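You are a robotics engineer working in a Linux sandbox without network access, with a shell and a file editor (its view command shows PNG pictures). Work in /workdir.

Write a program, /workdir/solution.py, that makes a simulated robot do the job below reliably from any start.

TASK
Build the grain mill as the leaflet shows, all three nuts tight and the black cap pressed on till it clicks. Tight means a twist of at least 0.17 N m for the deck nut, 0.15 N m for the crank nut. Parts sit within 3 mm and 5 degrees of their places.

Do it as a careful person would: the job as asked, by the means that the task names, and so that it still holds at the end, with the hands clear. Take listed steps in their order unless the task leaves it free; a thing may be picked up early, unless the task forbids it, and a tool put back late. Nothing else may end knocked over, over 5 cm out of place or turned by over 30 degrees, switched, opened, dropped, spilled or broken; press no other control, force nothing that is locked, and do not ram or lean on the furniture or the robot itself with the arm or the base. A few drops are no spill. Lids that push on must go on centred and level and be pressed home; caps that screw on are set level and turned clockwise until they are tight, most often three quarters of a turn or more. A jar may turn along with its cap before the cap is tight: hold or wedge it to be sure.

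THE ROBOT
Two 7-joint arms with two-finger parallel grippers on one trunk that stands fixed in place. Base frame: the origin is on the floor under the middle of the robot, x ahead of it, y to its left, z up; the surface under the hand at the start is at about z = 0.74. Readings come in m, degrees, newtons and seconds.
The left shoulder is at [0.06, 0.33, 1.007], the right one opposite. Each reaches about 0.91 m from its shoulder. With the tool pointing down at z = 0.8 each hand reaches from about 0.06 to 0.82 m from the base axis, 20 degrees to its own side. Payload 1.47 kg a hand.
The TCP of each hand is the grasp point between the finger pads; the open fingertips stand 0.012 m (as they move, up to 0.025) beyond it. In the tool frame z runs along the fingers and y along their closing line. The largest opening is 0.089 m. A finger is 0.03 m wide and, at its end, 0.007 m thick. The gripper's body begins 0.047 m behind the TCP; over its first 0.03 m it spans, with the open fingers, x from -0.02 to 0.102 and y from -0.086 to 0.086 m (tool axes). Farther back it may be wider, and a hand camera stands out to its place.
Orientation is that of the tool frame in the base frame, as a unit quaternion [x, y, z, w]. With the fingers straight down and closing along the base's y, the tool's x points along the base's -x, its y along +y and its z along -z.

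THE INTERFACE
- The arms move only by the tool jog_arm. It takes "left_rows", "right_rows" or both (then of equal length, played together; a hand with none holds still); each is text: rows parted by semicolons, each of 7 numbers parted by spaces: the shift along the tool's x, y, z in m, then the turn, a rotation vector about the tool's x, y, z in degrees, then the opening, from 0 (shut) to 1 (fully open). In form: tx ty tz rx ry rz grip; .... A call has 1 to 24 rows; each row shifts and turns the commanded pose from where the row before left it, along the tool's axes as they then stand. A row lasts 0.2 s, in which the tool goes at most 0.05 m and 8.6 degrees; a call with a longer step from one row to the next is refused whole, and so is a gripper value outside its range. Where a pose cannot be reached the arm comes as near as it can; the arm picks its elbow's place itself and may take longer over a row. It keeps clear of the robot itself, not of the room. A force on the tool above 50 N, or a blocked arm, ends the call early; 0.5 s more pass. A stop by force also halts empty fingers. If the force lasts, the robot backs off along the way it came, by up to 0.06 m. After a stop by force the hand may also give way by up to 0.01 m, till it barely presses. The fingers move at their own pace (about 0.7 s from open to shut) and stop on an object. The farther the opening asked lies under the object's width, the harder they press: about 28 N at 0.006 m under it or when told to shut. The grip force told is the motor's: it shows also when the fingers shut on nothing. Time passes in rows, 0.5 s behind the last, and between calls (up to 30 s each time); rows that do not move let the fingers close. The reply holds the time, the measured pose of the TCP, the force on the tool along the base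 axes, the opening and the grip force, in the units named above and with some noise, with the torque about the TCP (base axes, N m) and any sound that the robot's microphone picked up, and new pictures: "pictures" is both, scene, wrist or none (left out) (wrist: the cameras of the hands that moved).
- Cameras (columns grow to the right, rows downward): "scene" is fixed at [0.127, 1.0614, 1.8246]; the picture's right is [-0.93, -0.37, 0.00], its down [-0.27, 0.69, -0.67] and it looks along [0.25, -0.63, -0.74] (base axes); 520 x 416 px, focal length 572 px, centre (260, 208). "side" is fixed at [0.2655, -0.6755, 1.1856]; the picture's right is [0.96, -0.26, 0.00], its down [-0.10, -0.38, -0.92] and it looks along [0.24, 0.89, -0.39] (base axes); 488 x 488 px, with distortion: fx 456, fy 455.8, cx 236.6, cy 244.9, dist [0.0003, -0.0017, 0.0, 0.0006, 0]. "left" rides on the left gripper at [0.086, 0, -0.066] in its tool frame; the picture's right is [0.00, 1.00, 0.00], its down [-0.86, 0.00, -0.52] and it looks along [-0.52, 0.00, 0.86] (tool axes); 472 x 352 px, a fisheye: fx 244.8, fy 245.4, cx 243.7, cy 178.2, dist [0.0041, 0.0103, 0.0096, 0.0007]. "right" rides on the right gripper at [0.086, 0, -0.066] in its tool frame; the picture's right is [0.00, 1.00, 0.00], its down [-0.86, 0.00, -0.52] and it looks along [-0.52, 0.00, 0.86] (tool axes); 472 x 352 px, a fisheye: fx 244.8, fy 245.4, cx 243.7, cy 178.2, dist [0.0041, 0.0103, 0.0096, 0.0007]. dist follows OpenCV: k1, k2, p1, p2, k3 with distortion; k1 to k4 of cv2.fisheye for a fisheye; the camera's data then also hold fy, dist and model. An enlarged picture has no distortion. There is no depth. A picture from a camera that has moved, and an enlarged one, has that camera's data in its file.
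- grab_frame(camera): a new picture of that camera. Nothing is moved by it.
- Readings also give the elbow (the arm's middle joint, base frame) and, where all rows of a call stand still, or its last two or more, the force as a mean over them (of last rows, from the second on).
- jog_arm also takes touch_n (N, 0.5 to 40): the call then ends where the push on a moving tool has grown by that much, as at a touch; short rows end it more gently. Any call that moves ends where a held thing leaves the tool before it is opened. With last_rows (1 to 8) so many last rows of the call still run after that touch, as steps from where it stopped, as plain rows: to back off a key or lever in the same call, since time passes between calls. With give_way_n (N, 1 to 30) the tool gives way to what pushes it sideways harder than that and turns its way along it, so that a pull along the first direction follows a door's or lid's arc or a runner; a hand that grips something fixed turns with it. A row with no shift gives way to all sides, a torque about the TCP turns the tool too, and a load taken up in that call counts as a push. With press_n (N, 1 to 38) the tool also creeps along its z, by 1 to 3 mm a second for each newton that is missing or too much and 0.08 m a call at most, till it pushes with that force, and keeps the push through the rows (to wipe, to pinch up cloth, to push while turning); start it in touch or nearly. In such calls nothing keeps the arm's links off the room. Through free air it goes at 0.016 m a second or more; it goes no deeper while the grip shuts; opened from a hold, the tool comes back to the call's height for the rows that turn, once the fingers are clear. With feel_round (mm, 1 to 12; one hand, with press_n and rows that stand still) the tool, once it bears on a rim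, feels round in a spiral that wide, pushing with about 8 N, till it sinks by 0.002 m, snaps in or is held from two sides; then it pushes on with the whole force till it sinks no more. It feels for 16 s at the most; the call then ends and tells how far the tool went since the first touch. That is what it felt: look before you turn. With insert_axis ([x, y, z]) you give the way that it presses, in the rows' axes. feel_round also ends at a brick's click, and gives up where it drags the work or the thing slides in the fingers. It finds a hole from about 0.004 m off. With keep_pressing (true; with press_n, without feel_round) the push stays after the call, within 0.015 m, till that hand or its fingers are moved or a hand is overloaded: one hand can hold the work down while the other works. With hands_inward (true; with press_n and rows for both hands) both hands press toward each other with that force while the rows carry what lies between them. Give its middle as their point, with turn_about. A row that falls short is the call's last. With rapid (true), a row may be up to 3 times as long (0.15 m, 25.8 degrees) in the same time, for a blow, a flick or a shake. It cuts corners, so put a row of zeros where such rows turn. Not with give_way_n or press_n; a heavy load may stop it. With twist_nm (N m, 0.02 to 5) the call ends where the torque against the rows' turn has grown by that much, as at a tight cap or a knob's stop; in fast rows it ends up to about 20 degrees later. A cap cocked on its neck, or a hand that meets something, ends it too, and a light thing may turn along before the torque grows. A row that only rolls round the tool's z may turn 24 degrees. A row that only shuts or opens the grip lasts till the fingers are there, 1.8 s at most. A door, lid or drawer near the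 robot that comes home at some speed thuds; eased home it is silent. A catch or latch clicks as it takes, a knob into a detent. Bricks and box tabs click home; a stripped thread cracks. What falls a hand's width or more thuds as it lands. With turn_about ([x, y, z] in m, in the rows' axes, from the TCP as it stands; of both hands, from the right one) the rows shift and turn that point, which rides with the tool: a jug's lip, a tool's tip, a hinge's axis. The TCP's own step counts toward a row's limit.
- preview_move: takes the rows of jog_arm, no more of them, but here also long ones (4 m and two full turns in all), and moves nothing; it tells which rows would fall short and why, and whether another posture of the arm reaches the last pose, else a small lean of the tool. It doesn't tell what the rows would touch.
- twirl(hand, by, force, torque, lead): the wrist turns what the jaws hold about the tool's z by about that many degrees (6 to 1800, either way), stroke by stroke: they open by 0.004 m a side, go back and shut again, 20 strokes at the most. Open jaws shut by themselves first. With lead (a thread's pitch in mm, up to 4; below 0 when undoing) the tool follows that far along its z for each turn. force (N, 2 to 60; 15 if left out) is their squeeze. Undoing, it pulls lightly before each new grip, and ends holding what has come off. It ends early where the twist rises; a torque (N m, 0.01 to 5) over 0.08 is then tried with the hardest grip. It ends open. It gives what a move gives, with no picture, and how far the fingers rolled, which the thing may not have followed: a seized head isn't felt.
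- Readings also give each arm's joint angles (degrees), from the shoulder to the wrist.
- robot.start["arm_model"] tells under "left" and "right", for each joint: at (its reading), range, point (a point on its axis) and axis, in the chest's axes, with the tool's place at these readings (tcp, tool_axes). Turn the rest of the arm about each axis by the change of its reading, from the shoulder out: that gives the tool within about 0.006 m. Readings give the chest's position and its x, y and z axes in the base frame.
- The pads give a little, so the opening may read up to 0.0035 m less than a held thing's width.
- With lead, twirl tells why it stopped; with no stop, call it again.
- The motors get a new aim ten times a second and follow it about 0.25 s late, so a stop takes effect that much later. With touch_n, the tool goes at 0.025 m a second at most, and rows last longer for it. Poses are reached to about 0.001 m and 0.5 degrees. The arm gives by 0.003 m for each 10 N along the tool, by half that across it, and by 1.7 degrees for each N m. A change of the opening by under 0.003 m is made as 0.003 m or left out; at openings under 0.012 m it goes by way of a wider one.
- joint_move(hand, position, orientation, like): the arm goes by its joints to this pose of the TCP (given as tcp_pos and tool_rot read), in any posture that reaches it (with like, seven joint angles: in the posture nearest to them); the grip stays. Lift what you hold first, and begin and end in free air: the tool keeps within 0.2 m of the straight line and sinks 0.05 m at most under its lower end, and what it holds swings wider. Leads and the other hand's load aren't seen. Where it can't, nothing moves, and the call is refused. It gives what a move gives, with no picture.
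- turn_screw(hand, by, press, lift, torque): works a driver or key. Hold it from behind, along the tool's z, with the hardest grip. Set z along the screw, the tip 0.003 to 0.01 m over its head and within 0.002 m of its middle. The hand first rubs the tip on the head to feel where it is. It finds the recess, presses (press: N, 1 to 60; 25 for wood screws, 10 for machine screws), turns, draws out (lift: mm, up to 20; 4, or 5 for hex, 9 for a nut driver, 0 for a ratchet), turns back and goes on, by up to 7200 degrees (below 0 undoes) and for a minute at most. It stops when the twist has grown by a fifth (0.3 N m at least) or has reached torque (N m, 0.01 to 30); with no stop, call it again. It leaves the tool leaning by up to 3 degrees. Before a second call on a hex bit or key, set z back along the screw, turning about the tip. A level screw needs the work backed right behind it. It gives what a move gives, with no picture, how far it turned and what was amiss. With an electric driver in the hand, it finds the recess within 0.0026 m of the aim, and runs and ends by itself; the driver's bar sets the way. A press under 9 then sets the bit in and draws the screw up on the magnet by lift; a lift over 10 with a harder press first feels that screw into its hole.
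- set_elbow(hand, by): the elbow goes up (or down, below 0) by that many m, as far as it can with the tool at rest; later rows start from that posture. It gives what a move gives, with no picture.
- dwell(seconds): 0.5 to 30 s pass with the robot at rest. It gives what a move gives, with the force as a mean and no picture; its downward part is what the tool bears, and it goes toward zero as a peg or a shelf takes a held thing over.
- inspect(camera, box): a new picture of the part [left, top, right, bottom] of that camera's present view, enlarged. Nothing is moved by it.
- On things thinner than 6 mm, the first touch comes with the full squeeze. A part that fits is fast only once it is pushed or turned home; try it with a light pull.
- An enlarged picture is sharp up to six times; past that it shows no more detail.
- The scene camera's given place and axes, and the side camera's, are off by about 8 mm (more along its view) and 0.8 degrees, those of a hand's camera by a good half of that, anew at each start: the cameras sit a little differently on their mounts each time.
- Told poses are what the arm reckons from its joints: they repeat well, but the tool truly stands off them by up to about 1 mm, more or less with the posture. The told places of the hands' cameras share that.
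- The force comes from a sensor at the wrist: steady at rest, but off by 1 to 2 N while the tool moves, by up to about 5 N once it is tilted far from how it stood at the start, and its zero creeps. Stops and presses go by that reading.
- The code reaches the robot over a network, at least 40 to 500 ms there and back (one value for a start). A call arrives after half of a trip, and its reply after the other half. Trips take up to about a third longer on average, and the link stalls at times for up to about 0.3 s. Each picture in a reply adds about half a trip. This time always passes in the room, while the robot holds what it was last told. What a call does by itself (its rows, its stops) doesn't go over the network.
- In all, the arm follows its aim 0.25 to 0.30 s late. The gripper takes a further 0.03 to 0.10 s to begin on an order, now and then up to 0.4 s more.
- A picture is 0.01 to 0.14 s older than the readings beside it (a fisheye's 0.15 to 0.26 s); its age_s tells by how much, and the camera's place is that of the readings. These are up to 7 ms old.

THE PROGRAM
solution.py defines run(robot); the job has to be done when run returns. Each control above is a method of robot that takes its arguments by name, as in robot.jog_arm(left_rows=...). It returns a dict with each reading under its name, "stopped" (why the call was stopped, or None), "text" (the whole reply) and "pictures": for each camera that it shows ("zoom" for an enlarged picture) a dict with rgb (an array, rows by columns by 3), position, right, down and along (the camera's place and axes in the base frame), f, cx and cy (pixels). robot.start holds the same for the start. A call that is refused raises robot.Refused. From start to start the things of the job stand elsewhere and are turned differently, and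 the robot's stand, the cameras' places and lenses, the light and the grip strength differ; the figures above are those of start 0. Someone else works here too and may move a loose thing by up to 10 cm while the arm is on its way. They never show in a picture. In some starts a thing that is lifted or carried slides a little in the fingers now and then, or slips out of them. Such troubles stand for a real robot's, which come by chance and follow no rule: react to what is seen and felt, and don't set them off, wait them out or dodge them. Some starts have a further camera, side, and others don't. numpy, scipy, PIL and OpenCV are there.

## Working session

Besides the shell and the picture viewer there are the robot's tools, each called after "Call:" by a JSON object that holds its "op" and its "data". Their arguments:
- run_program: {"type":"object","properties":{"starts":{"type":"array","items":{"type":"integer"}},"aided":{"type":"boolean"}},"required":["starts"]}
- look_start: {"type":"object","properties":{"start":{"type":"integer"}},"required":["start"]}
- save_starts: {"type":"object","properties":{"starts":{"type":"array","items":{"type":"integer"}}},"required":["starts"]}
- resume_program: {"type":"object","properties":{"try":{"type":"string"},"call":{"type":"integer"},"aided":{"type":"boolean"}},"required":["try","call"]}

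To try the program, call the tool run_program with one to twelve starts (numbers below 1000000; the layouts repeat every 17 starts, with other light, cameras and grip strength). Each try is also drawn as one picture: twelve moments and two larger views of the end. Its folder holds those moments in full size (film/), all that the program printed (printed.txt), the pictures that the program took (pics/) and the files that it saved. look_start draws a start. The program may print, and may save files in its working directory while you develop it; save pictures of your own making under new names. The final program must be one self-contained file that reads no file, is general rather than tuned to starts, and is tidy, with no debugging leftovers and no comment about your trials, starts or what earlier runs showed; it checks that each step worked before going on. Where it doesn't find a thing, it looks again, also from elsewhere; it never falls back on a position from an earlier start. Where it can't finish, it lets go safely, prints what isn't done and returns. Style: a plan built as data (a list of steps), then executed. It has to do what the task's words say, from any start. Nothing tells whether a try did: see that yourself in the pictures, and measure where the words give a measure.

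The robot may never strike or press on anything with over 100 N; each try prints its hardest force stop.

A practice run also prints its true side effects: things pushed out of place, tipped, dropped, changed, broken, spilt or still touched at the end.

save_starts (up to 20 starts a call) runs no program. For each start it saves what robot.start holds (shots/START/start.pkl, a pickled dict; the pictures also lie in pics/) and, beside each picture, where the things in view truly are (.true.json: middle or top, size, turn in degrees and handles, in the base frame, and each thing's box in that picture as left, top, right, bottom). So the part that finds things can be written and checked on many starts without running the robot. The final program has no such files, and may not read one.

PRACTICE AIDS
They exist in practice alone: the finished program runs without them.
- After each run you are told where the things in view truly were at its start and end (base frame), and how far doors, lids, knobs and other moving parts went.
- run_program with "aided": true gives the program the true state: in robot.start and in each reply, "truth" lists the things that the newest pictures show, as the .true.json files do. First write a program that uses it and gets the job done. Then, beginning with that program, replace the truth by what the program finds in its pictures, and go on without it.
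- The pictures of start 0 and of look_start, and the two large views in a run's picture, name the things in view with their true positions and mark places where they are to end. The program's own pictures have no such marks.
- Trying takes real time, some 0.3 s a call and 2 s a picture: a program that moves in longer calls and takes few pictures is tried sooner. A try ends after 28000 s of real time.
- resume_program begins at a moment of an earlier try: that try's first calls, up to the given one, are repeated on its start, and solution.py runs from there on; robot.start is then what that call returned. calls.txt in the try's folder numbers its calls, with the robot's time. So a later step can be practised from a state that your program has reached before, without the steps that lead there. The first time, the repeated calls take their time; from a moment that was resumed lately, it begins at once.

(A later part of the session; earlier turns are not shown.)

```bash
cd /workdir && wc -l src/*.py dev.py && cat src/h_work.py
```

```text
  230 src/a_geometry.py
  108 src/b_parts.py
  231 src/c_vision.py
  142 src/d_find.py
  216 src/e_arm.py
   92 src/f_plan.py
  199 src/g_bench.py
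  419 src/h_work.py
  183 src/i_finish.py
   99 dev.py
 1919 total


# ----------------------------------------------------------------------------
# Fetching a part and putting it in its place
# ----------------------------------------------------------------------------

# How far each part of the mill may stand off where it was thought: shifts, then turns, about its origin.
PLAY = {
    'base': (1, 1, 0.4, 0.05, 0.05, 0.3),
    'deck': (1, 1, 0.4, 0.1, 0.1, 0.4),
    'spindle': (0.4, 0.4, 0.3, 2, 2, 6),
    'crank': (1.5, 1.5, 0.4, 1, 1, 6),
}
SOME_PLAY = (0.8, 0.8, 0.3, 0.5, 0.5, 2)

SEATED = 2.5
SIDE_STEPS = [(0.38 * math.sqrt(k + 2) * math.cos(2.4 * k), 0.38 * math.sqrt(k + 2) * math.sin(2.4 * k)) for k in range(36)]


@dataclass
class Choice:
    """Which hand takes a part, how, and which way round the part goes in."""
    arm: Arm
    grip: Grip
    hold: np.ndarray            # the tool's pose in the part's frame
    seat: int                   # which of the seats offered
    slide: float


class Fitter(Bench):

    # Looking closely

    def look(self, arm, thing, prior, reach=4.0, turns=(0,), heights=(0,)):
        """Fits the thing to a new picture. Returns the fit, or None if it is not there."""
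        arm.rest()
        if thing is arm.held:
            thing.pose = arm.pose @ arm.in_hand
        view = arm.picture(np.concatenate([apply(raised(thing.pose, h), thing.shape.sparse) for h in (heights[0], heights[-1])]))
        bodies = self.bodies(but=thing)
        if arm.held and arm.held is not thing:
            bodies.append((arm.held.shape, view.tool @ arm.in_hand))
        axes = arm.pose[:3, [0, 2]] if thing is arm.held else np.eye(3)[:, :2]
        fit = find_near(thing.shape, thing.pose, view, prior, bodies, reach, axes, turns, heights)
        return fit if fit.support > 0.35 else None

    def locate(self, arm, thing, reach, any_heading=False):
        """Measures a loose thing anew. If it is gone, it is sought."""
        period = 90 if thing.kind == 'spindle' else LOOKS.get(thing.kind, (None, 180))[1]
        turns = np.arange(-45, 45, 6) if any_heading and period == 90 else (0, -3, 3) if period else (0,)
        spread = {'deck': (8, 8, 8, 6, 6, 5), 'spindle': (4, 4, 0.5, 2, 2, 8)}.get(thing.kind, (8, 8, 0.6, 0.1, 0.1, 8))
        if 'panel' in thing.kind:
            spread = (8, 8, 0.6, 3, 0.2, 3)
        fit = self.look(arm, thing, belief(spread, thing.pose), reach, turns)
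        if not fit:
            self.loose.remove(thing)
            self.lost[thing.kind] = thing.middle
            raise Trouble(f'the {thing.kind} is no longer where it was')
        thing.pose = fit.pose

    def measure_hold(self, arm):
        """Measures how the held part sits in the hand. It may have slid down in the fingers."""
        part, tips = arm.held, (0, 0, finger_reach(arm.width))
        pivot = arm.pose[:3, :3] @ (tips - 6 * UP - arm.in_hand[:3, 3])
        grasped = apply(arm.pose @ arm.in_hand, part.shape.sparse)[:, 2].max() - apply(arm.pose, tips)[2]
        slides = -np.arange(0, np.clip(grasped + 4, 6, 24), 1.5)
        fit = self.look(arm, part, belief((1.0, 0.5, 1.0, 1, 2, 1), arm.pose, pivot), 1.8, heights=slides)
        if not fit:
            raise Trouble(f'the {part.kind} is not in the hand as it should be')
        part.pose, arm.in_hand = fit.pose, inverse(arm.pose) @ fit.pose

    @property
    def landmark(self):
        """The name of the part that shows best where the mill stands."""
        return 'deck' if 'deck' in self.mill else 'base'

    def measure_part(self, arm, name):
        """Measures a part of the mill. The landmark takes all the others along."""
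        part = self.mill[name]
        turns = (0, -6, 6, -12, 12) if name in ('spindle', 'crank') else (0,)
        fit = self.look(arm, part, belief(PLAY.get(name, SOME_PLAY)), 4, turns, (0, -2, -4, -6) if 'nut' in name else (0,))
        if not fit:
            raise Trouble(f'the {name} is not where it should be')
        if name == self.landmark:
            self.shift_mill(name, fit.pose)
        part.pose = fit.pose

    def measure_mill(self, arm, *names):
        self.shift_mill('base', standing(self.mill['base'].pose))
        for name in dict.fromkeys((self.landmark, *names)):
            self.measure_part(arm, name)

    def shift_mill(self, name, pose):
        change = pose @ inverse(self.mill[name].pose)
        for part in self.mill.values():
            part.pose = squared(change @ part.pose)

    # Choosing a way

    def seat(self, step, turn):
        return self.mill[step.guide].pose @ frame(step.place, (0, 0, turn))

    def clear_height(self, shape, pose, others, gap=5.0):
        """How far above this pose the shape is clear of the others, from there on up."""
        return next((h + 2 for h in range(150, -1, -2) if clearance((shape, pose @ shift(z=h)), others, gap + 1) < gap), 0)

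    def can_take(self, thing, grip, hold):
        others = self.obstacles(but=thing) + [TABLE_BODY]
        opening = min(grip.width + grip.spare, FULL_OPENING)
        return all(clearance(body, others, 5) > (0.3 if height == 0 else 3) and clearance(body, [thing.body], 3) > 0.5
                   for height in (0, 10, 25, 50, 80) for body in hand_bodies(raised(thing.pose @ hold, height), opening))

    def lowest_release(self, thing, tool, grip, hover):
        """How far above this pose the hand has to stop, to come down and open without touching the mill."""
        others = self.obstacles(but=thing)

        def free(height):
            return all(clearance(body, others, 3) > 0.8 for opening in (grip.width, min(grip.width + 6, FULL_OPENING))
                       for body in hand_bodies(raised(tool, height), opening))

        blocked = next((height for height in range(5 * (hover // 5 + 1), -1, -5) if not free(height)), None)
        return 0 if blocked is None else next((blocked + up for up in range(1, 5) if free(blocked + up)), blocked + 5)

    def choose(self, thing, seats, slide=0.0):
        """The hand and grip that suit both where the part lies and one of the seats, or None."""
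        seats = np.array(seats)
        hover = self.clear_height(thing.shape, seats[0], [part.body for part in self.mill.values()])
        options = []
        for arm, grip in itertools.product(self.arms, GRIPS[thing.kind]):
            for lean in grip.leans:
                holds = np.array([grip.tool(bearing, lean) for bearing in grip.bearings])
                takes, puts = thing.pose @ holds, seats[:, None] @ holds
                costs = np.maximum(arm.strain(takes), arm.strain(raised(takes, 40))) + grip.cost + lean / 60 \
                    + np.maximum(arm.strain(puts), arm.strain(raised(puts, hover))) \
                    + np.maximum(-arm.outward * thing.pose[1, 3] - 50, 0) / 200 \
                    + (np.abs(arm.posture(takes)[1][6]) + np.abs(arm.posture(puts)[1][6])) / 600
                options += [(costs[t, b], arm, grip, holds[b], t) for t, b in np.argwhere(np.isfinite(costs))]
        best, best_cost, known = None, np.inf, {}
        for cost, arm, grip, hold, t in sorted(options, key=lambda option: option[0]):
            if cost >= best_cost:
                break
            take, put = ('take', *np.round(hold, 2).flat), ('put', *np.round(seats[t] @ hold, 2).flat)
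            if take not in known:
                known[take] = self.can_take(thing, grip, hold)
            if known[take] and put not in known:
                known[put] = self.lowest_release(thing, seats[t] @ hold, grip, hover)
            if known[take] and known[put] <= slide and cost + known[put] / 25 < best_cost:
                best, best_cost = Choice(arm, grip, hold, t, known[put]), cost + known[put] / 25
        return best

    def turns(self, step):
        return step.turns

    def seats(self, step):
        return [self.seat(step, turn) for turn in step.turns]

    def ahead(self, step):
        """The bench as it will be when this step is due."""
        later = copy.copy(self)
        later.loose, later.mill = list(self.loose), dict(self.mill)
        for earlier in itertools.takewhile(lambda earlier: earlier.name != step.name, PLAN):
            if earlier.name not in later.mill:
                later.loose = [thing for thing in later.loose if thing not in later.stock(earlier.kind)[:1]]
                later.mill[earlier.name] = Thing(earlier.kind, later.seat(earlier, later.turns(earlier)[0]))
        return later

    # Fetching

    def fetch(self, thing, seats, slide=0.0):
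        """Takes the thing up in a way that suits one of the seats. Returns the choice."""
        def chosen():
            choice = self.choose(thing, seats, slide)
            if not choice:
                raise Trouble(f'no hand can take the {thing.kind} as it stands')
            return choice

        choice = chosen()
        arm = choice.arm
        rise = max(apply(thing.pose, thing.shape.corners)[:, 2].max() - thing.pose[2, 3] - choice.grip.low, 0) + 8
        lookouts = [arm.within_reach(raised(thing.pose @ choice.hold, rise + up) @ shift(z=-back))
                    for up, back in ((15, 50), (40, 20), (65, 0), (90, 0), (120, 0))]
        self.take_turn(arm)
        self.head_for(arm, max(lookouts, key=lambda tool: self.gap(arm, tool, FULL_OPENING, 6)), FULL_OPENING)
        self.locate(arm, thing, 8, any_heading=True)
        if thing.kind in ('spindle', 'cone burr'):
            choice = chosen()
        self.grasp(thing, choice, rise)
        return choice

    def bare_spots(self, radius):
        """Yields spots of the table that are bare this far round, the handiest first."""
        for middle in (0, 250, -250):
            view = self.overview(self.nearer_arm((470, middle)), (470, middle))
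            bare = paint_masks(view)['table']
            for spot in sorted(itertools.product(range(350, 600, 20), range(middle - 160, middle + 161, 20)),
                               key=lambda spot: math.hypot(spot[0] - 440, spot[1] / 2)):
                angles = 2 * np.pi * samples(16)
                ring = view.project(np.array([*spot, TABLE]) + radius * np.stack([np.cos(angles), np.sin(angles), 0 * angles], 1))
                if view.shows(ring).all() and bare[patch_of(view, ring) > 0].mean() > 0.98:
                    yield spot

    def relay(self, step, thing):
        """Sets the thing down on a bare spot from which a hand can take it to its place when its step is due."""
        later = self.ahead(step)
        for spot in self.bare_spots(thing.shape.radius + 30):
            seats = [frame((*spot, TABLE), (0, 0, turn)) for turn in range(0, 360, 45)]
            if self.choose(thing, seats):
                seats = [seat for seat in seats if later.choose(Thing(thing.kind, seat), later.seats(step), step.slide)]
                if seats and self.choose(thing, seats):
                    choice = self.fetch(thing, seats)
                    return self.set_down(choice.arm, seats[choice.seat])
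        raise Trouble(f'no hand can take the {thing.kind} to its place')

    def bring_forward(self):
        """Moves the parts that the growing mill would shut in."""
        for step in PLAN:
            later = self.ahead(step)
            for thing in later.stock(step.kind)[:1]:
                if not later.choose(thing, [thing.pose], np.inf) and self.choose(thing, [thing.pose], np.inf):
                    self.relay(step, thing)

    def set_down(self, arm, seat):
        """Puts the held thing on the table, or back into its rack or stand."""
        thing = arm.held

        def above():
            return seat @ shift(z=self.clear_height(thing.shape, seat, self.bodies()) + 15) @ inverse(arm.in_hand)

        self.travel(arm, arm.within_reach(above()))
        self.measure_hold(arm)
        arm.settle(above())
        self.work_in(arm, seat, 0)
        thing.pose = seat
        self.release(arm)
        self.loose.append(thing)
        self.back_off(arm)

    def grasp(self, thing, choice, rise):
        arm, grip = choice.arm, choice.grip
        self.take_turn(arm)
        self.travel(arm, raised(thing.pose @ choice.hold, rise), min(grip.width + grip.spare, FULL_OPENING))
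        self.locate(arm, thing, 4)
        take = thing.pose @ choice.hold
        arm.settle(raised(take, rise))
        if arm.move(raised(arm.aim, -rise), step=10, touch_n=5):
            raise Trouble(f'the fingers met something on their way to the {thing.kind}')
        arm.jaws(max(grip.width - 10, 0))
        if abs(arm.width + 1.5 - grip.width) > 4:
            raise Trouble(f'the fingers missed the {thing.kind}')
        self.loose.remove(thing)
        thing.origin = thing.pose
        arm.held, arm.in_hand, arm.held_width = thing, inverse(arm.pose) @ thing.pose, arm.width
        lift = max(self.clear_height(thing.shape, thing.pose, self.bodies()) + 15, 30)
        arm.move(raised(arm.aim, 30), step=8)
        if lift > 30:
            self.travel(arm, arm.within_reach(raised(take, lift)))
        self.measure_hold(arm)

    # Placing

    def viewpoint(self, arm, near, *parts):
        """A pose near this one from which the camera sees the landmark and these parts well."""
        points = [apply(thing.pose, thing.shape.sparse[::max(len(thing.shape.sparse) // 60, 1)])
                  for thing in (self.mill[self.landmark], *parts)]
        level = spin(z=bearing_of(near))

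        def cost(offset):
            tool = moved(near, apply(level, offset))
            if not np.isfinite(arm.strain(tool)) or self.gap(arm, tool, arm.opening, 6) < 3:
                return np.inf
            return norm(np.array(offset)) / 500 - sum(min(arm.would_see(tool, some).mean(), 0.6) for some in points)

        return moved(near, apply(level, min(itertools.product((0, -40, -80, -120), (0, -70, 70), (0, 40, 80)), key=cost)))

    def stages(self, step, choice):
        """The seats that the part is to be in line with on its way down, each with the height where that ends."""
        seat, end = self.seats(step)[choice.seat], choice.slide + step.short
        if not step.between:
            return [(seat, end)]
        tops = np.array([apply(part.pose, part.shape.high * UP) for part in map(self.mill.get, step.between)])
        x, y, _ = tops[-1] - tops[0]
        turn = wrap(math.degrees(math.atan2(y, x)) - heading(seat), 180) if len(tops) > 1 else 0
        centred = frame((*tops.mean(0)[:2], seat[2, 3]), (0, 0, heading(seat) + turn))
        return [(seat, step.below), (centred, end)] if np.isfinite(step.below) else [(centred, end)]

    def line_up(self, step, choice):
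        """Brings the held part straight above its place, and down to just over its guide."""
        arm, guides = choice.arm, (step.guide, *step.between)

        def above(gap, extra):
            seat = self.stages(step, choice)[0][0]
            height = self.clear_height(arm.held.shape, seat, [part.body for part in self.mill.values()], gap)
            return seat @ shift(z=height + extra) @ inverse(arm.in_hand)

        self.travel(arm, self.viewpoint(arm, arm.within_reach(above(5, 15)), *map(self.mill.get, guides)))
        self.measure_mill(arm, *guides)
        self.travel(arm, arm.within_reach(above(5, 10)))
        self.measure_hold(arm)
        if not arm.move(above(5, 0), above(1.3, 3), step=8, touch_n=5):
            arm.settle(above(1.3, 3))

    def offset_from(self, arm, seat):
        """Where the held part is, in the frame of its place."""
        return (inverse(seat) @ arm.pose @ arm.in_hand)[:3, 3]

    def lower(self, arm, seat, height, first=()):
        """Lowers the held part along the seat's axis to this height, or till it touches. Returns whether it did."""
        start = first[-1] if first else arm.aim
        way = height - (inverse(seat) @ (start if first else arm.pose) @ arm.in_hand)[2, 3]
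        return arm.move(*first, moved(start, seat[:3, 2] * way), step=3, touch_n=5) is not None

    def work_in(self, arm, seat, height):
        """Lowers the held part to this height. At each stop the hand first gives way to the guide. Where the part
        stays on a rim, the hand looks whether it has slid, and tries again a little to each side in turn."""
        rim, last, centre, tries, first = np.inf, np.inf, seat, None, ()
        for _ in range(3 * len(SIDE_STEPS)):
            touched = self.lower(arm, seat, height or -6, first)
            before, last, first = last, self.offset_from(arm, seat)[2], ()
            if last < height + SEATED:
                return
            if touched and last < before - 1:
                continue
            if abs(last - rim) > 2.5:
                tries = None
            if tries is None or len(tries) % 12 == 0:
                self.measure_hold(arm)
                x, y, rim = self.offset_from(arm, seat)
                if rim < height + SEATED:
                    return
                if tries is None:
                    centre, tries = seat @ shift(x / 2, y / 2), list(SIDE_STEPS)
            if not tries:
                break
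            aside = centre @ shift(*tries.pop(0), rim + 2.5) @ inverse(arm.in_hand)
            first = moved(arm.aim, 2.5 * seat[:3, 2]), aside, aside
        raise Trouble(f'the {arm.held.kind} does not go in')

    def release(self, arm):
        arm.held = None
        arm.jaws(arm.width + 7)

    def back_off(self, arm):
        """Takes the hand, with what it holds, clear of all else: upward, or backward if it points sideways."""
        way = UP if arm.pose[2, 2] < -0.55 else -arm.pose[:3, 2]
        length = next((s for s in range(10, 200, 5) if self.gap(arm, moved(arm.aim, s * way), arm.opening, 12) > 8), 100)
        arm.move(arm.within_reach(moved(arm.aim, length * way)), step=15)

    def check(self, step, arm):
        """Looks whether the part sits in its place. If it does not, it counts as loose again."""
        part = self.mill[step.name]
        self.travel(arm, self.viewpoint(arm, arm.within_reach(raised(arm.pose, 20)), part), FULL_OPENING)
        self.measure_mill(arm)
        fit = self.look(arm, part, belief(PLAY.get(step.name, SOME_PLAY)), 2, heights=np.arange(0, step.slide + 12, 2.0))
        return fit

    def place(self, step):
        """Fetches the step's part and puts it in its place."""
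        step = replace(step, turns=self.turns(step))
        if not self.stock(step.kind):
            self.search(step.kind)
        things = self.stock(step.kind)
        thing = next((thing for thing in things if self.choose(thing, self.seats(step), step.slide)), None)
        if not thing:
            thing = things[0]
            self.relay(step, thing)
        choice = self.fetch(thing, self.seats(step), step.slide)
        arm = choice.arm
        self.line_up(step, choice)
        for count, (seat, height) in enumerate(self.stages(step, choice)):
            if count:
                arm.settle(seat @ shift(z=self.offset_from(arm, seat)[2]) @ inverse(arm.in_hand))
            self.work_in(arm, seat, height)
        self.release(arm)
        thing.pose = self.seats(step)[0] @ shift(z=step.short)
        self.mill[step.name] = thing
        self.back_off(arm)
        self.check(step, arm)

    # After a trouble

    def write_off(self, arm):
        """Notes that the held part has fallen. It is sought where it came from first, if the hand is still there."""
        thing, arm.held = arm.held, None
        below = apply(arm.pose @ arm.in_hand, thing.shape.middle)
        thing.pose, self.lost[thing.kind] = thing.origin, below
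        if norm((below - thing.middle)[:2]) < 10:
            self.loose.append(thing)
        arm.jaws(arm.held_width + 7)

    def clear_hands(self, dropped):
        """Leaves both hands empty, open and clear of everything."""
        for arm in self.arms:
            arm.aim = arm.pose
            if arm.held and dropped:
                self.write_off(arm)
            elif arm.held:
                try:
                    self.back_off(arm)
                    self.set_down(arm, arm.held.origin)
                except Dropped:
                    self.write_off(arm)
            elif arm.opening < arm.width - 2:
                arm.jaws(arm.width + 8)
            if self.gap(arm, arm.pose, arm.opening, 12) < 8:
                self.back_off(arm)

    def carry_out(self, step):
        """Does a step of the plan, trying again after each trouble. Returns whether it is done."""
        for _ in range(6):
            try:
                if step.name not in self.mill:
                    self.place(step)
                if step.finish:
                    getattr(self, step.finish)(step)
                return True
            except Trouble as trouble:
                print(f'{step.name}: {trouble}')
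                self.clear_hands(isinstance(trouble, Dropped))
        return False
```

```bash
cd /workdir && cat src/f_plan.py src/i_finish.py dev.py
```

```text
# ----------------------------------------------------------------------------
# The plan
# ----------------------------------------------------------------------------

ALL_ROUND = tuple(range(0, 360, 15))
ENDWISE = (0, 180)
CROSSWISE = (90, 270)
FOURFOLD = ENDWISE + CROSSWISE


@dataclass(frozen=True)
class Grip:
    """A way to hold a part, in its own frame."""
    width: float
    low: float                  # height of the pads' lowest corner
    bearings: tuple = ALL_ROUND
    at: tuple = (0, 0)
    broad: bool = False         # the pads lie on faces, and not along a line
    spare: float = 12.0         # opening beyond the width on the way in
    leans: tuple = (0, 10, 20, 30, 40, 50)
    cost: float = 0.0

    def tool(self, bearing, lean):
        """The tool's pose in the part's frame."""
        tip = finger_reach(self.width)
        touch = (0, 0, tip - 10) if self.broad else (-14 * math.sqrt(min(lean / 40, 1)), 0, tip)
        tool = tool_pose((0, 0, 0), bearing, lean)
        x, y, _ = apply(tool, touch)
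        return moved(tool, (self.at[0] - x, self.at[1] - y, self.low - apply(tool, (-PAD_HALF_WIDTH, 0, tip))[2]))


PANEL_GRIPS = [Grip(7.8, 50, ENDWISE, broad=True), Grip(85.6, 58, CROSSWISE, broad=True, cost=1.5)]

GRIPS = {
    'plain panel': PANEL_GRIPS,
    'notched panel': PANEL_GRIPS,
    'drawer': [Grip(7.7, 45, ENDWISE, (0, -37.15), broad=True), Grip(73, 52, CROSSWISE, (0, -37.15), cost=2)],
    'bridge': [Grip(22, 2, ENDWISE, broad=True), Grip(22, 12.5, cost=1)],
    'spindle': [Grip(7.8, 75, FOURFOLD, broad=True, spare=20)],
    'gap ring': [Grip(21, 1)],
    'cone burr': [Grip(25.6, 11.7, FOURFOLD, spare=18, leans=(0,))],
    'deck': [Grip(39, 1, ENDWISE, (0, 40.5 * s), spare=10) for s in (-1, 1)]
            + [Grip(39, 1, CROSSWISE, (40.5 * s, 0), spare=10) for s in (-1, 1)],
    'ring burr': [Grip(58, 19)],
    'deck nut': [Grip(22.4, 2.5)],
    'hopper': [Grip(27, 32, (340, 0, 20, 160, 180, 200))],
    'sleeve': [Grip(17.9, 34)],
    'crank': [Grip(11.7, 1.5, ENDWISE, (32, 0), broad=True), Grip(6.9, 20, at=(72.3, 0), broad=True, cost=1)],
    'crank nut': [Grip(25.4, 2.5)],
    'crank grip': [Grip(25, 8)],
    'cap': [Grip(16, 2)],
}


@dataclass(frozen=True)
class Step:
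    """A part comes down onto its guide, to its place in the guide's frame."""
    name: str
    kind: str
    guide: str
    place: tuple
    turns: tuple = ALL_ROUND    # the headings, against the guide's, that are as good as each other
    slide: float = 0.0          # how far above its place it may be let go, to slide home in its guide
    between: tuple = ()         # parts that it has to pass through or between as well,
    below: float = math.inf     # from this height above its place on down
    short: float = 0.0          # how far above its place it comes to rest, to be screwed or pressed home
    twist: float = 0.0          # N m, for a nut
    finish: str = ''


PLAN = [
    Step('back panel', 'plain panel', 'base', (0, 48, 18.5), ENDWISE, slide=50),
    Step('left panel', 'notched panel', 'base', (-48, 0, 18.5), CROSSWISE, slide=50),
    Step('right panel', 'notched panel', 'base', (48, 0, 18.5), CROSSWISE, slide=50),
    Step('drawer', 'drawer', 'base', (0, -14.2, 18), (0,), slide=30),
    Step('bridge', 'bridge', 'base', (0, 0, 53), ENDWISE, slide=15, between=('left panel', 'right panel')),
    Step('spindle', 'spindle', 'bridge', (0, 0, 3), FOURFOLD),
    Step('gap ring', 'gap ring', 'spindle', (0, 0, 21), slide=45),
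    Step('cone burr', 'cone burr', 'spindle', (0, 0, 28), FOURFOLD, slide=35),
    Step('deck', 'deck', 'base', (0, 0, 93), ENDWISE, slide=16),
    Step('ring burr', 'ring burr', 'deck', (0, 0, -6), slide=10),
    Step('front deck nut', 'deck nut', 'deck', (-48, -48, 12), short=6.4, twist=0.17, finish='tighten_deck_nut'),
    Step('back deck nut', 'deck nut', 'deck', (48, 48, 12), short=6.4, twist=0.17, finish='tighten_deck_nut'),
    Step('hopper', 'hopper', 'ring burr', (0, 0, 20), ENDWISE),
    Step('sleeve', 'sleeve', 'spindle', (0, 0, 49), slide=20, between=('hopper',), below=51),
    Step('crank', 'crank', 'spindle', (0, 0, 99), FOURFOLD),
    Step('crank nut', 'crank nut', 'spindle', (0, 0, 111), short=6.4, twist=0.15, finish='tighten_crank_nut'),
    Step('crank grip', 'crank grip', 'crank', (72.3, 0, 12)),
    Step('cap', 'cap', 'crank', (72.3, 0, 42), short=2, finish='press_cap'),
]


# ----------------------------------------------------------------------------
# Tightening the nuts and pressing the cap home
# ----------------------------------------------------------------------------

CRANK_LENGTH = 72.3
FORK, FORK_RUN = 12.0, 100.0    # the opening round the crank's pin, and the straight way in to it


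class Wrench:
    """A hand round an upright nut. It turns about the nut through the widest range of bearings that is free."""

    def __init__(self, arm, nut, lean, others):
        self.arm, self.lean, self.grip, self.centre = arm, lean, GRIPS[nut.kind][0], nut.pose[:3, 3]
        self.wide, self.fast = self.grip.width + 10, 8 if lean else 23

        def free(bearing):
            tool = self.tool(bearing)
            return np.isfinite(arm.strain(tool)) and all(clearance(body, others, 3) > 1 for body in hand_bodies(tool, self.wide))

        runs = itertools.groupby(arm.azimuth(nut.pose) + np.arange(-140, 141, 10), free)
        self.bearings = max((list(run) for is_free, run in runs if is_free), key=len, default=[0])
        self.last, self.first = self.bearings[0], self.bearings[-1]
        self.middle, self.span = (self.first + self.last) / 2, self.first - self.last

    def tool(self, bearing):
        return moved(self.grip.tool(bearing, self.lean), self.centre)

    @property
    def bearing(self):
        return self.middle + wrap(bearing_of(self.arm.aim) - self.middle)

    def turn(self, to, most, opening, **options):
        """Sets the jaws, then turns to this bearing by so many degrees a row at the most."""
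        poses = [self.tool(bearing) for bearing in np.linspace(self.bearing, to, 1 + math.ceil(abs(to - self.bearing) / most))]
        return self.arm.follow(poses, [opening] * len(poses), **options)

    def stroke(self, length, most, twist):
        """Takes a new grip and turns clockwise. Returns whether the twist was reached."""
        self.turn(self.first, self.fast, self.wide)
        reason = self.turn(max(self.first - length, self.last), most, 0, twist_nm=twist)
        if abs(self.arm.width - self.grip.width) > 4:
            raise Trouble('the nut is not between the fingers')
        return reason is not None and 'torque' in reason

    def run_down(self, turns):
        """Spins the nut down its thread till it is snug."""
        for _ in range(math.ceil(360 * (turns + 4) / self.span)):
            if self.stroke(360, self.fast, 0.1) and self.stroke(92, 4, 0.08):
                return
        raise Trouble('the nut does not get snug')

    def ease_off(self, angle=180.0):
        """Undoes the snug nut a little. That draws the spindle's square back from the corners of the crank's hole."""
        count = math.ceil(angle / self.span)
        for _ in range(count):
            self.turn(self.last, self.fast, self.wide)
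            self.turn(self.last + angle / count, 6, 0)

    def tighten(self, twist):
        """Turns till the wrist feels well over this twist, or at least a little over it where the fingers slip first."""
        for spare in (0.07, 0.07, 0.07, 0.03, 0.02):
            if self.stroke(115, 5, twist + spare) and self.stroke(46, 2, twist + spare):
                return
        raise Trouble('the nut does not get tight')


class Builder(Fitter):

    @property
    def helper(self):
        """The arm that holds the crank while the other tightens its nut."""
        return self.other(self.nearer_arm(self.mill['base'].middle))

    def turns(self, step):
        """The crank goes on pointing to the helper's side."""
        if step.kind != 'crank':
            return step.turns
        return [min(step.turns, key=lambda turn: abs(wrap(heading(self.seat(step, turn)) - 110 * self.helper.outward)))]

    def set_wrench(self, step, arms):
        """Puts the hand that suits best round the step's nut."""
        nut, seat = self.mill[step.name], self.seat(step, 0)
        others = self.obstacles(but=nut)
        wrench = max((Wrench(arm, Thing(nut.kind, seat), lean, others) for arm in arms for lean in (0, 10, 20, 30)),
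                     key=lambda w: min(w.span, 130) / (1 + w.lean / 10) - norm(w.arm.pose[:3, 3] - w.centre) / 50)
        if wrench.span < 40:
            raise Trouble(f'no hand can turn the {step.name}')
        arm = wrench.arm
        self.head_for(arm, raised(wrench.tool(wrench.middle), 25), wrench.wide + 10)
        self.measure_mill(arm, step.name, *{'crank'} & set(self.mill))
        wrench.centre = np.array([*nut.pose[:2, 3], seat[2, 3]])
        arm.settle(raised(wrench.tool(wrench.middle), 25))
        if arm.move(raised(arm.aim, -25), step=6, touch_n=5):
            raise Trouble(f'the fingers met something on their way to the {step.name}')
        return wrench

    def fork_crank(self, wrench):
        """Puts the helper's fingers loosely round the crank's pin, so that the spindle cannot turn along."""
        helper, crank = self.helper, self.mill['crank']
        hub = frame(crank.pose[:3, 3], (0, 0, heading(crank.pose)))
        others = self.obstacles() + [body for b in wrench.bearings[::2] for body in hand_bodies(wrench.tool(b), wrench.wide)]
        options = []
        for skew, lean in itertools.product(range(-45, 46, 15), (60, 75, 90)):
            tool = hub @ tool_pose((CRANK_LENGTH, 0, 33), 180 + skew, lean) @ shift(z=12 - finger_reach(FORK))
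            aslant = wrap(bearing_of(tool) + 70 * helper.outward)
            strain = max(helper.strain(tool), helper.strain(tool @ shift(z=-FORK_RUN)))
            options.append((strain + (abs(aslant) / 2 + abs(skew) + 90 - lean) / 60, tool))
        for cost, tool in sorted(options, key=lambda option: option[0]):
            if np.isfinite(cost) and all(clearance(body, others) > 3 for back in np.linspace(0, FORK_RUN, 5)
                                         for body in hand_bodies(tool @ shift(z=-back), 36)):
                self.travel(helper, tool @ shift(z=-FORK_RUN), 36)
                if helper.move(tool, step=15, touch_n=6):
                    raise Trouble('the helping hand met something on its way to the crank')
                return helper.jaws(FORK)
        raise Trouble('no hand can hold the crank')

    def tighten_deck_nut(self, step):
        wrench = self.set_wrench(step, self.arms)
        wrench.run_down(step.short)
        wrench.tighten(step.twist)
        self.leave_nut(step, wrench)

    def tighten_crank_nut(self, step):
        wrench = self.set_wrench(step, [self.other(self.helper)])
        self.fork_crank(wrench)
        wrench.run_down(step.short)
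        wrench.ease_off()
        wrench.tighten(step.twist)
        self.helper.jaws(36)
        self.helper.move(self.helper.aim @ shift(z=-FORK_RUN), step=15)
        self.park(self.helper)
        self.leave_nut(step, wrench)

    def leave_nut(self, step, wrench):
        nut = self.mill[step.name]
        nut.pose = self.seat(step, 0)
        wrench.arm.jaws(wrench.wide)
        self.back_off(wrench.arm)
        self.check(step, wrench.arm)

    def press_cap(self, step):
        """Presses on the cap with the shut fingertips, harder each time, till it clicks."""
        cap = self.mill[step.name]
        top = apply(cap.pose, (0, 0, cap.shape.high[2]))

        def tool(arm, lean):
            return tool_pose(top, arm.azimuth(cap.pose), lean) @ shift(x=12 * (lean > 0), z=-finger_reach(0))

        arm, lean = min(itertools.product(self.arms, (0, 10, 20, 30)), key=lambda way: way[1] / 10
                        + way[0].strain(raised(tool(*way), 10)) + norm(way[0].pose[:3, 3] - top) / 1000)
        self.head_for(arm, raised(tool(arm, lean), 35), 50)
        self.measure_mill(arm, 'crank', step.name)
        top = apply(cap.pose, (0, 0, cap.shape.high[2]))
        arm.jaws(0)
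        arm.settle(raised(tool(arm, lean), 6))
        for force in (12, 18, 25):
            if not any(hand.clicked for hand in self.arms):
                arm.move(raised(arm.aim, -30), step=1.5, touch_n=force)
                arm.move(raised(tool(arm, lean), 6), step=4)
        arm.move(raised(arm.aim, 30))
        if not any(hand.clicked for hand in self.arms):
            raise Trouble('the cap does not click')

    def point_crank(self, step):
        """Turns the spindle by its nut till the crank points as on the leaflet."""
        crank = self.mill['crank']
        wrench = self.set_wrench(step, self.arms)
        for _ in range(8):
            off = wrap(heading(crank.pose) - heading(self.mill['base'].pose))
            if abs(off) < 2:
                break
            turn = np.clip(off, -wrench.span, wrench.span)
            wrench.turn(wrench.middle + turn / 2, wrench.fast, wrench.wide)
            wrench.turn(wrench.middle - turn / 2, 5, 0)
            wrench.arm.jaws(wrench.wide)
            hub = frame(crank.pose[:3, 3])
            for name in ('crank', 'crank grip', 'cap'):
                self.mill[name].pose = hub @ spin(z=-turn) @ inverse(hub) @ self.mill[name].pose
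            wrench.turn(wrench.middle, wrench.fast, wrench.wide)
            self.measure_part(wrench.arm, 'crank')
        self.back_off(wrench.arm)


# development aids (not in the final program)
import builtins, pickle, time, os, base64, zlib, traceback
LOG = open('log.txt', 'w')
def fmt(x):
    if isinstance(x, np.ndarray) and x.shape == (4, 4): return '<%.1f %.1f %.1f|%s>' % (*x[:3, 3], ' '.join('%.1f' % v for v in (heading(x), tilt(x))))
    if isinstance(x, np.ndarray): return '[' + ' '.join('%.1f' % v for v in x.ravel()) + ']'
    return '%.2f' % x if isinstance(x, float) else str(x)
def log(*a): builtins.print(*map(fmt, a), file=LOG, flush=True)
class Counted:
    def __init__(self, robot, n=0): self._r, self.n, self.start, self.Refused = robot, n, robot.start, robot.Refused
    def __getattr__(self, name):
        def call(**k):
            r = getattr(self._r, name)(**k); self.n += 1; self.last = r
            odd = [l[:200] for l in r['text'].split('\n') if l.strip() and not l.startswith(('left_', 'right_', 'clock', 'chest', 'truth', 'left joints', 'right joints')) and 'joints allow a turn' not in l and 'as much as was asked' not in l and name != 'inspect']
            if odd: log('   #%d' % self.n, name, *odd)
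            return r
        return call
def wrapm(cls, name, before=None, after=None):
    f = getattr(cls, name, None)
    if f is None: return
    def g(self, *a, **k):
        c = before(self, *a, **k) if before else None
        r = f(self, *a, **k)
        if after: after(self, r, c, *a, **k)
        return r
    setattr(cls, name, g)
LASTFIT, LOOKED, PICS = [None], [], [0]
_find_near = find_near
def find_near(shape, pose, view, prior, bodies, *a):
    f = _find_near(shape, pose, view, prior, bodies, *a); LASTFIT[0] = (shape, f, view, bodies, pose); return f
def overlay(tag):
    shape, f, view, bodies, _ = LASTFIT[0]
    im = np.clip(255 * (view.rgb[:, :, ::-1] / 255.) ** 0.7, 0, 255).astype(np.uint8).copy()
    pts, _, _ = visible_edges(shape, f.pose, view, bodies, 500)
    for p in view.project(apply(f.pose, pts)): cv2.circle(im, tuple(np.round(p * 4).astype(int)), 3, (0, 255, 255), -1, cv2.LINE_AA, 2)
    im = im[::-1, ::-1].copy(); cv2.putText(im, tag, (3, 14), 0, .5, (0, 0, 255), 1)
    cv2.imwrite('o%s.jpg' % tag.replace(' ', '_'), im)
KIND = {id(s): k for k, s in SHAPES.items()}
def _look(self, r, c, arm, thing, *a, **k):
    _, f, view, bodies, pose = LASTFIT[0]; overlay('%04d %s' % (arm.robot.n, thing.kind))
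    LOOKED.append(dict(n=arm.robot.n, kind=thing.kind, held=thing is arm.held, pose=pose, fit=f.pose, bodies=[(KIND[id(s)], p) for s, p in bodies]))
    pickle.dump(LOOKED, open('looks.pkl', 'wb'))
    log('  #%d look' % arm.robot.n, arm.side[0], thing.kind + ('*' if thing is arm.held else ''), 'sup %.2f len %d' % (f.support, f.length), 'd', change_between(thing.pose, f.pose))
wrapm(Fitter, 'look', after=_look)
VIEWS = {}
def _picture(self, view, c, *a, **k):
    VIEWS[self.robot.n] = dict(tool=view.tool, mount=self.mount, opening=view.opening, f=view.focal, cx=view.centre[0] + .5, cy=view.centre[1] + .5, k=len(VIEWS))
    pickle.dump(VIEWS, open('views.pkl', 'wb'))
wrapm(Arm, 'picture', after=_picture)
def _overview(self, view, c, arm, *a, **k):
    if self.loose: cv2.imwrite('o%04d_overview.jpg' % arm.robot.n, view.rgb[::-1, ::-1, ::-1])
wrapm(Bench, 'overview', after=_overview)
wrapm(Fitter, 'write_off', lambda s, arm: log('DROP', arm.held.kind, '#%d' % arm.robot.n, 'at', arm.pose @ arm.in_hand, 'origin', arm.held.origin, 'w', arm.width))
wrapm(Fitter, 'set_down', lambda s, arm, seat: log('SETDOWN', arm.held.kind, seat))
wrapm(Fitter, 'check', lambda s, step, arm: log('  CHECK'))
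_print = builtins.print
def print(*a): _print(*a); log('TROUBLE', *a)
wrapm(Fitter, 'choose', lambda *a: time.process_time(), lambda s, r, c, thing, seats, *a: None)
wrapm(Fitter, 'grasp', lambda s, thing, r, rise: log('  choose', r.arm.side, 'w', r.grip.width, 'lean %.0f' % (180 - tilt(r.hold)), 'bearing %.0f' % bearing_of(thing.pose @ r.hold), 'slide', r.slide, 'at', thing.pose))
wrapm(Bench, 'search', lambda s, kind: log('SEARCH', kind))
wrapm(Fitter, 'relay', lambda s, step, thing: log('RELAY', thing.kind))
wrapm(Fitter, 'lower', after=lambda s, r, c, arm, seat, h, *a, **k: log('  #%d lower' % arm.robot.n, 'to', float(h), 'at', s.offset_from(arm, seat), 'F', arm.force, bool(r)))
wrapm(Arm, 'jaws', after=lambda s, r, c, o: log('  #%d jaws %.1f -> %.1f' % (s.robot.n, o, s.width), 'F', s.force, 'joints', np.array(s.joints).round().astype(int).tolist(), s.posture(s.pose)[1].round().astype(int).tolist()))
wrapm(Arm, 'rest', lambda s: s.pose, lambda s, r, c: norm(c[:3, 3] - s.pose[:3, 3]) > 0.3 and log('  #%d crept' % s.robot.n, s.pose[:3, 3] - c[:3, 3]))
wrapm(Arm, 'settle', lambda s, t: (s.robot.n, s.pose), lambda s, r, c, t: log('  #%d settle' % s.robot.n, 'n', s.robot.n - c[0], 'was', change_between(t, c[1]), 'is', change_between(t, s.pose)))
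wrapm(Arm, 'follow', after=lambda s, r, c, poses, *a, **k: 'twist_nm' in k and log('  #%d stroke' % s.robot.n, len(poses), 'b %.0f' % bearing_of(s.pose), 'F', s.force, 'T', s.torque * 100, 'w', s.width, 'j7', s.joints[6]))
def dump(bench, k):
    d = dict(n=bench.arms[0].robot.n, k=k, loose=[(t.kind, t.pose) for t in bench.loose], mill={n: (t.kind, t.pose) for n, t in bench.mill.items()},
             walls=[(s.low, s.high, p) for s, p in bench.walls],
             arms=[{a: ({**b, 'rgb': None} if a == 'lens' else b) for a, b in vars(arm).items() if a not in ('robot', 'reply')} for arm in bench.arms])
    pickle.dump(d, open('state_%d.pkl' % k, 'wb'))
def restore(robot, blob):
    d = pickle.loads(zlib.decompress(base64.b64decode(blob))); robot.n = d['n']
    b = Builder.__new__(Builder); b.arms = []
    for v in d['arms']:
        a = Arm.__new__(Arm); vars(a).update(v); a.robot = robot; a.at_rest = False; a.clicked = False; a.held_width = None; b.arms.append(a)
    b.loose = [Thing(*t) for t in d['loose']]; b.mill = {n: Thing(*t) for n, t in d['mill'].items()}; b.lost = {}
    if abs(np.linalg.det(b.mill['base'].pose) - 1) > 1e-6:
        b.mill['base'].pose = standing(b.mill['base'].pose)
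        for st in PLAN:
            if st.name in b.mill: b.mill[st.name].pose = b.seat(st, st.turns[0])
    b.walls = [(Shape([Box(*zip(lo, hi))], pitch=12), p) for lo, hi, p in d['walls']]
    return b, d['k']
def run(robot):
    robot = Counted(robot)
    if STATE: bench, first = restore(robot, STATE)
    else:
        bench, first = Builder(robot), 0; bench.survey(); log('survey', *[t.kind for t in bench.loose], '%.0fs' % time.process_time()); bench.bring_forward()
    try:
        for k, step in list(enumerate(PLAN))[first:LAST]:
            dump(bench, k); log('STEP', k, step.name, '#%d' % robot.n, 'cpu %.0f' % time.process_time())
            assert bench.carry_out(step), 'gave up'
        dump(bench, min(LAST, len(PLAN))); log('END', '#%d' % robot.n)
        if LAST > 18: bench.point_crank(PLAN[15]); [bench.park(a) for a in bench.arms]; log('DONE', '#%d' % robot.n)
        if 'extra' in globals(): extra(bench, robot)
    except Exception as e:
        log(traceback.format_exc()[-900:]); print('FAILED', repr(e)[:150])
```

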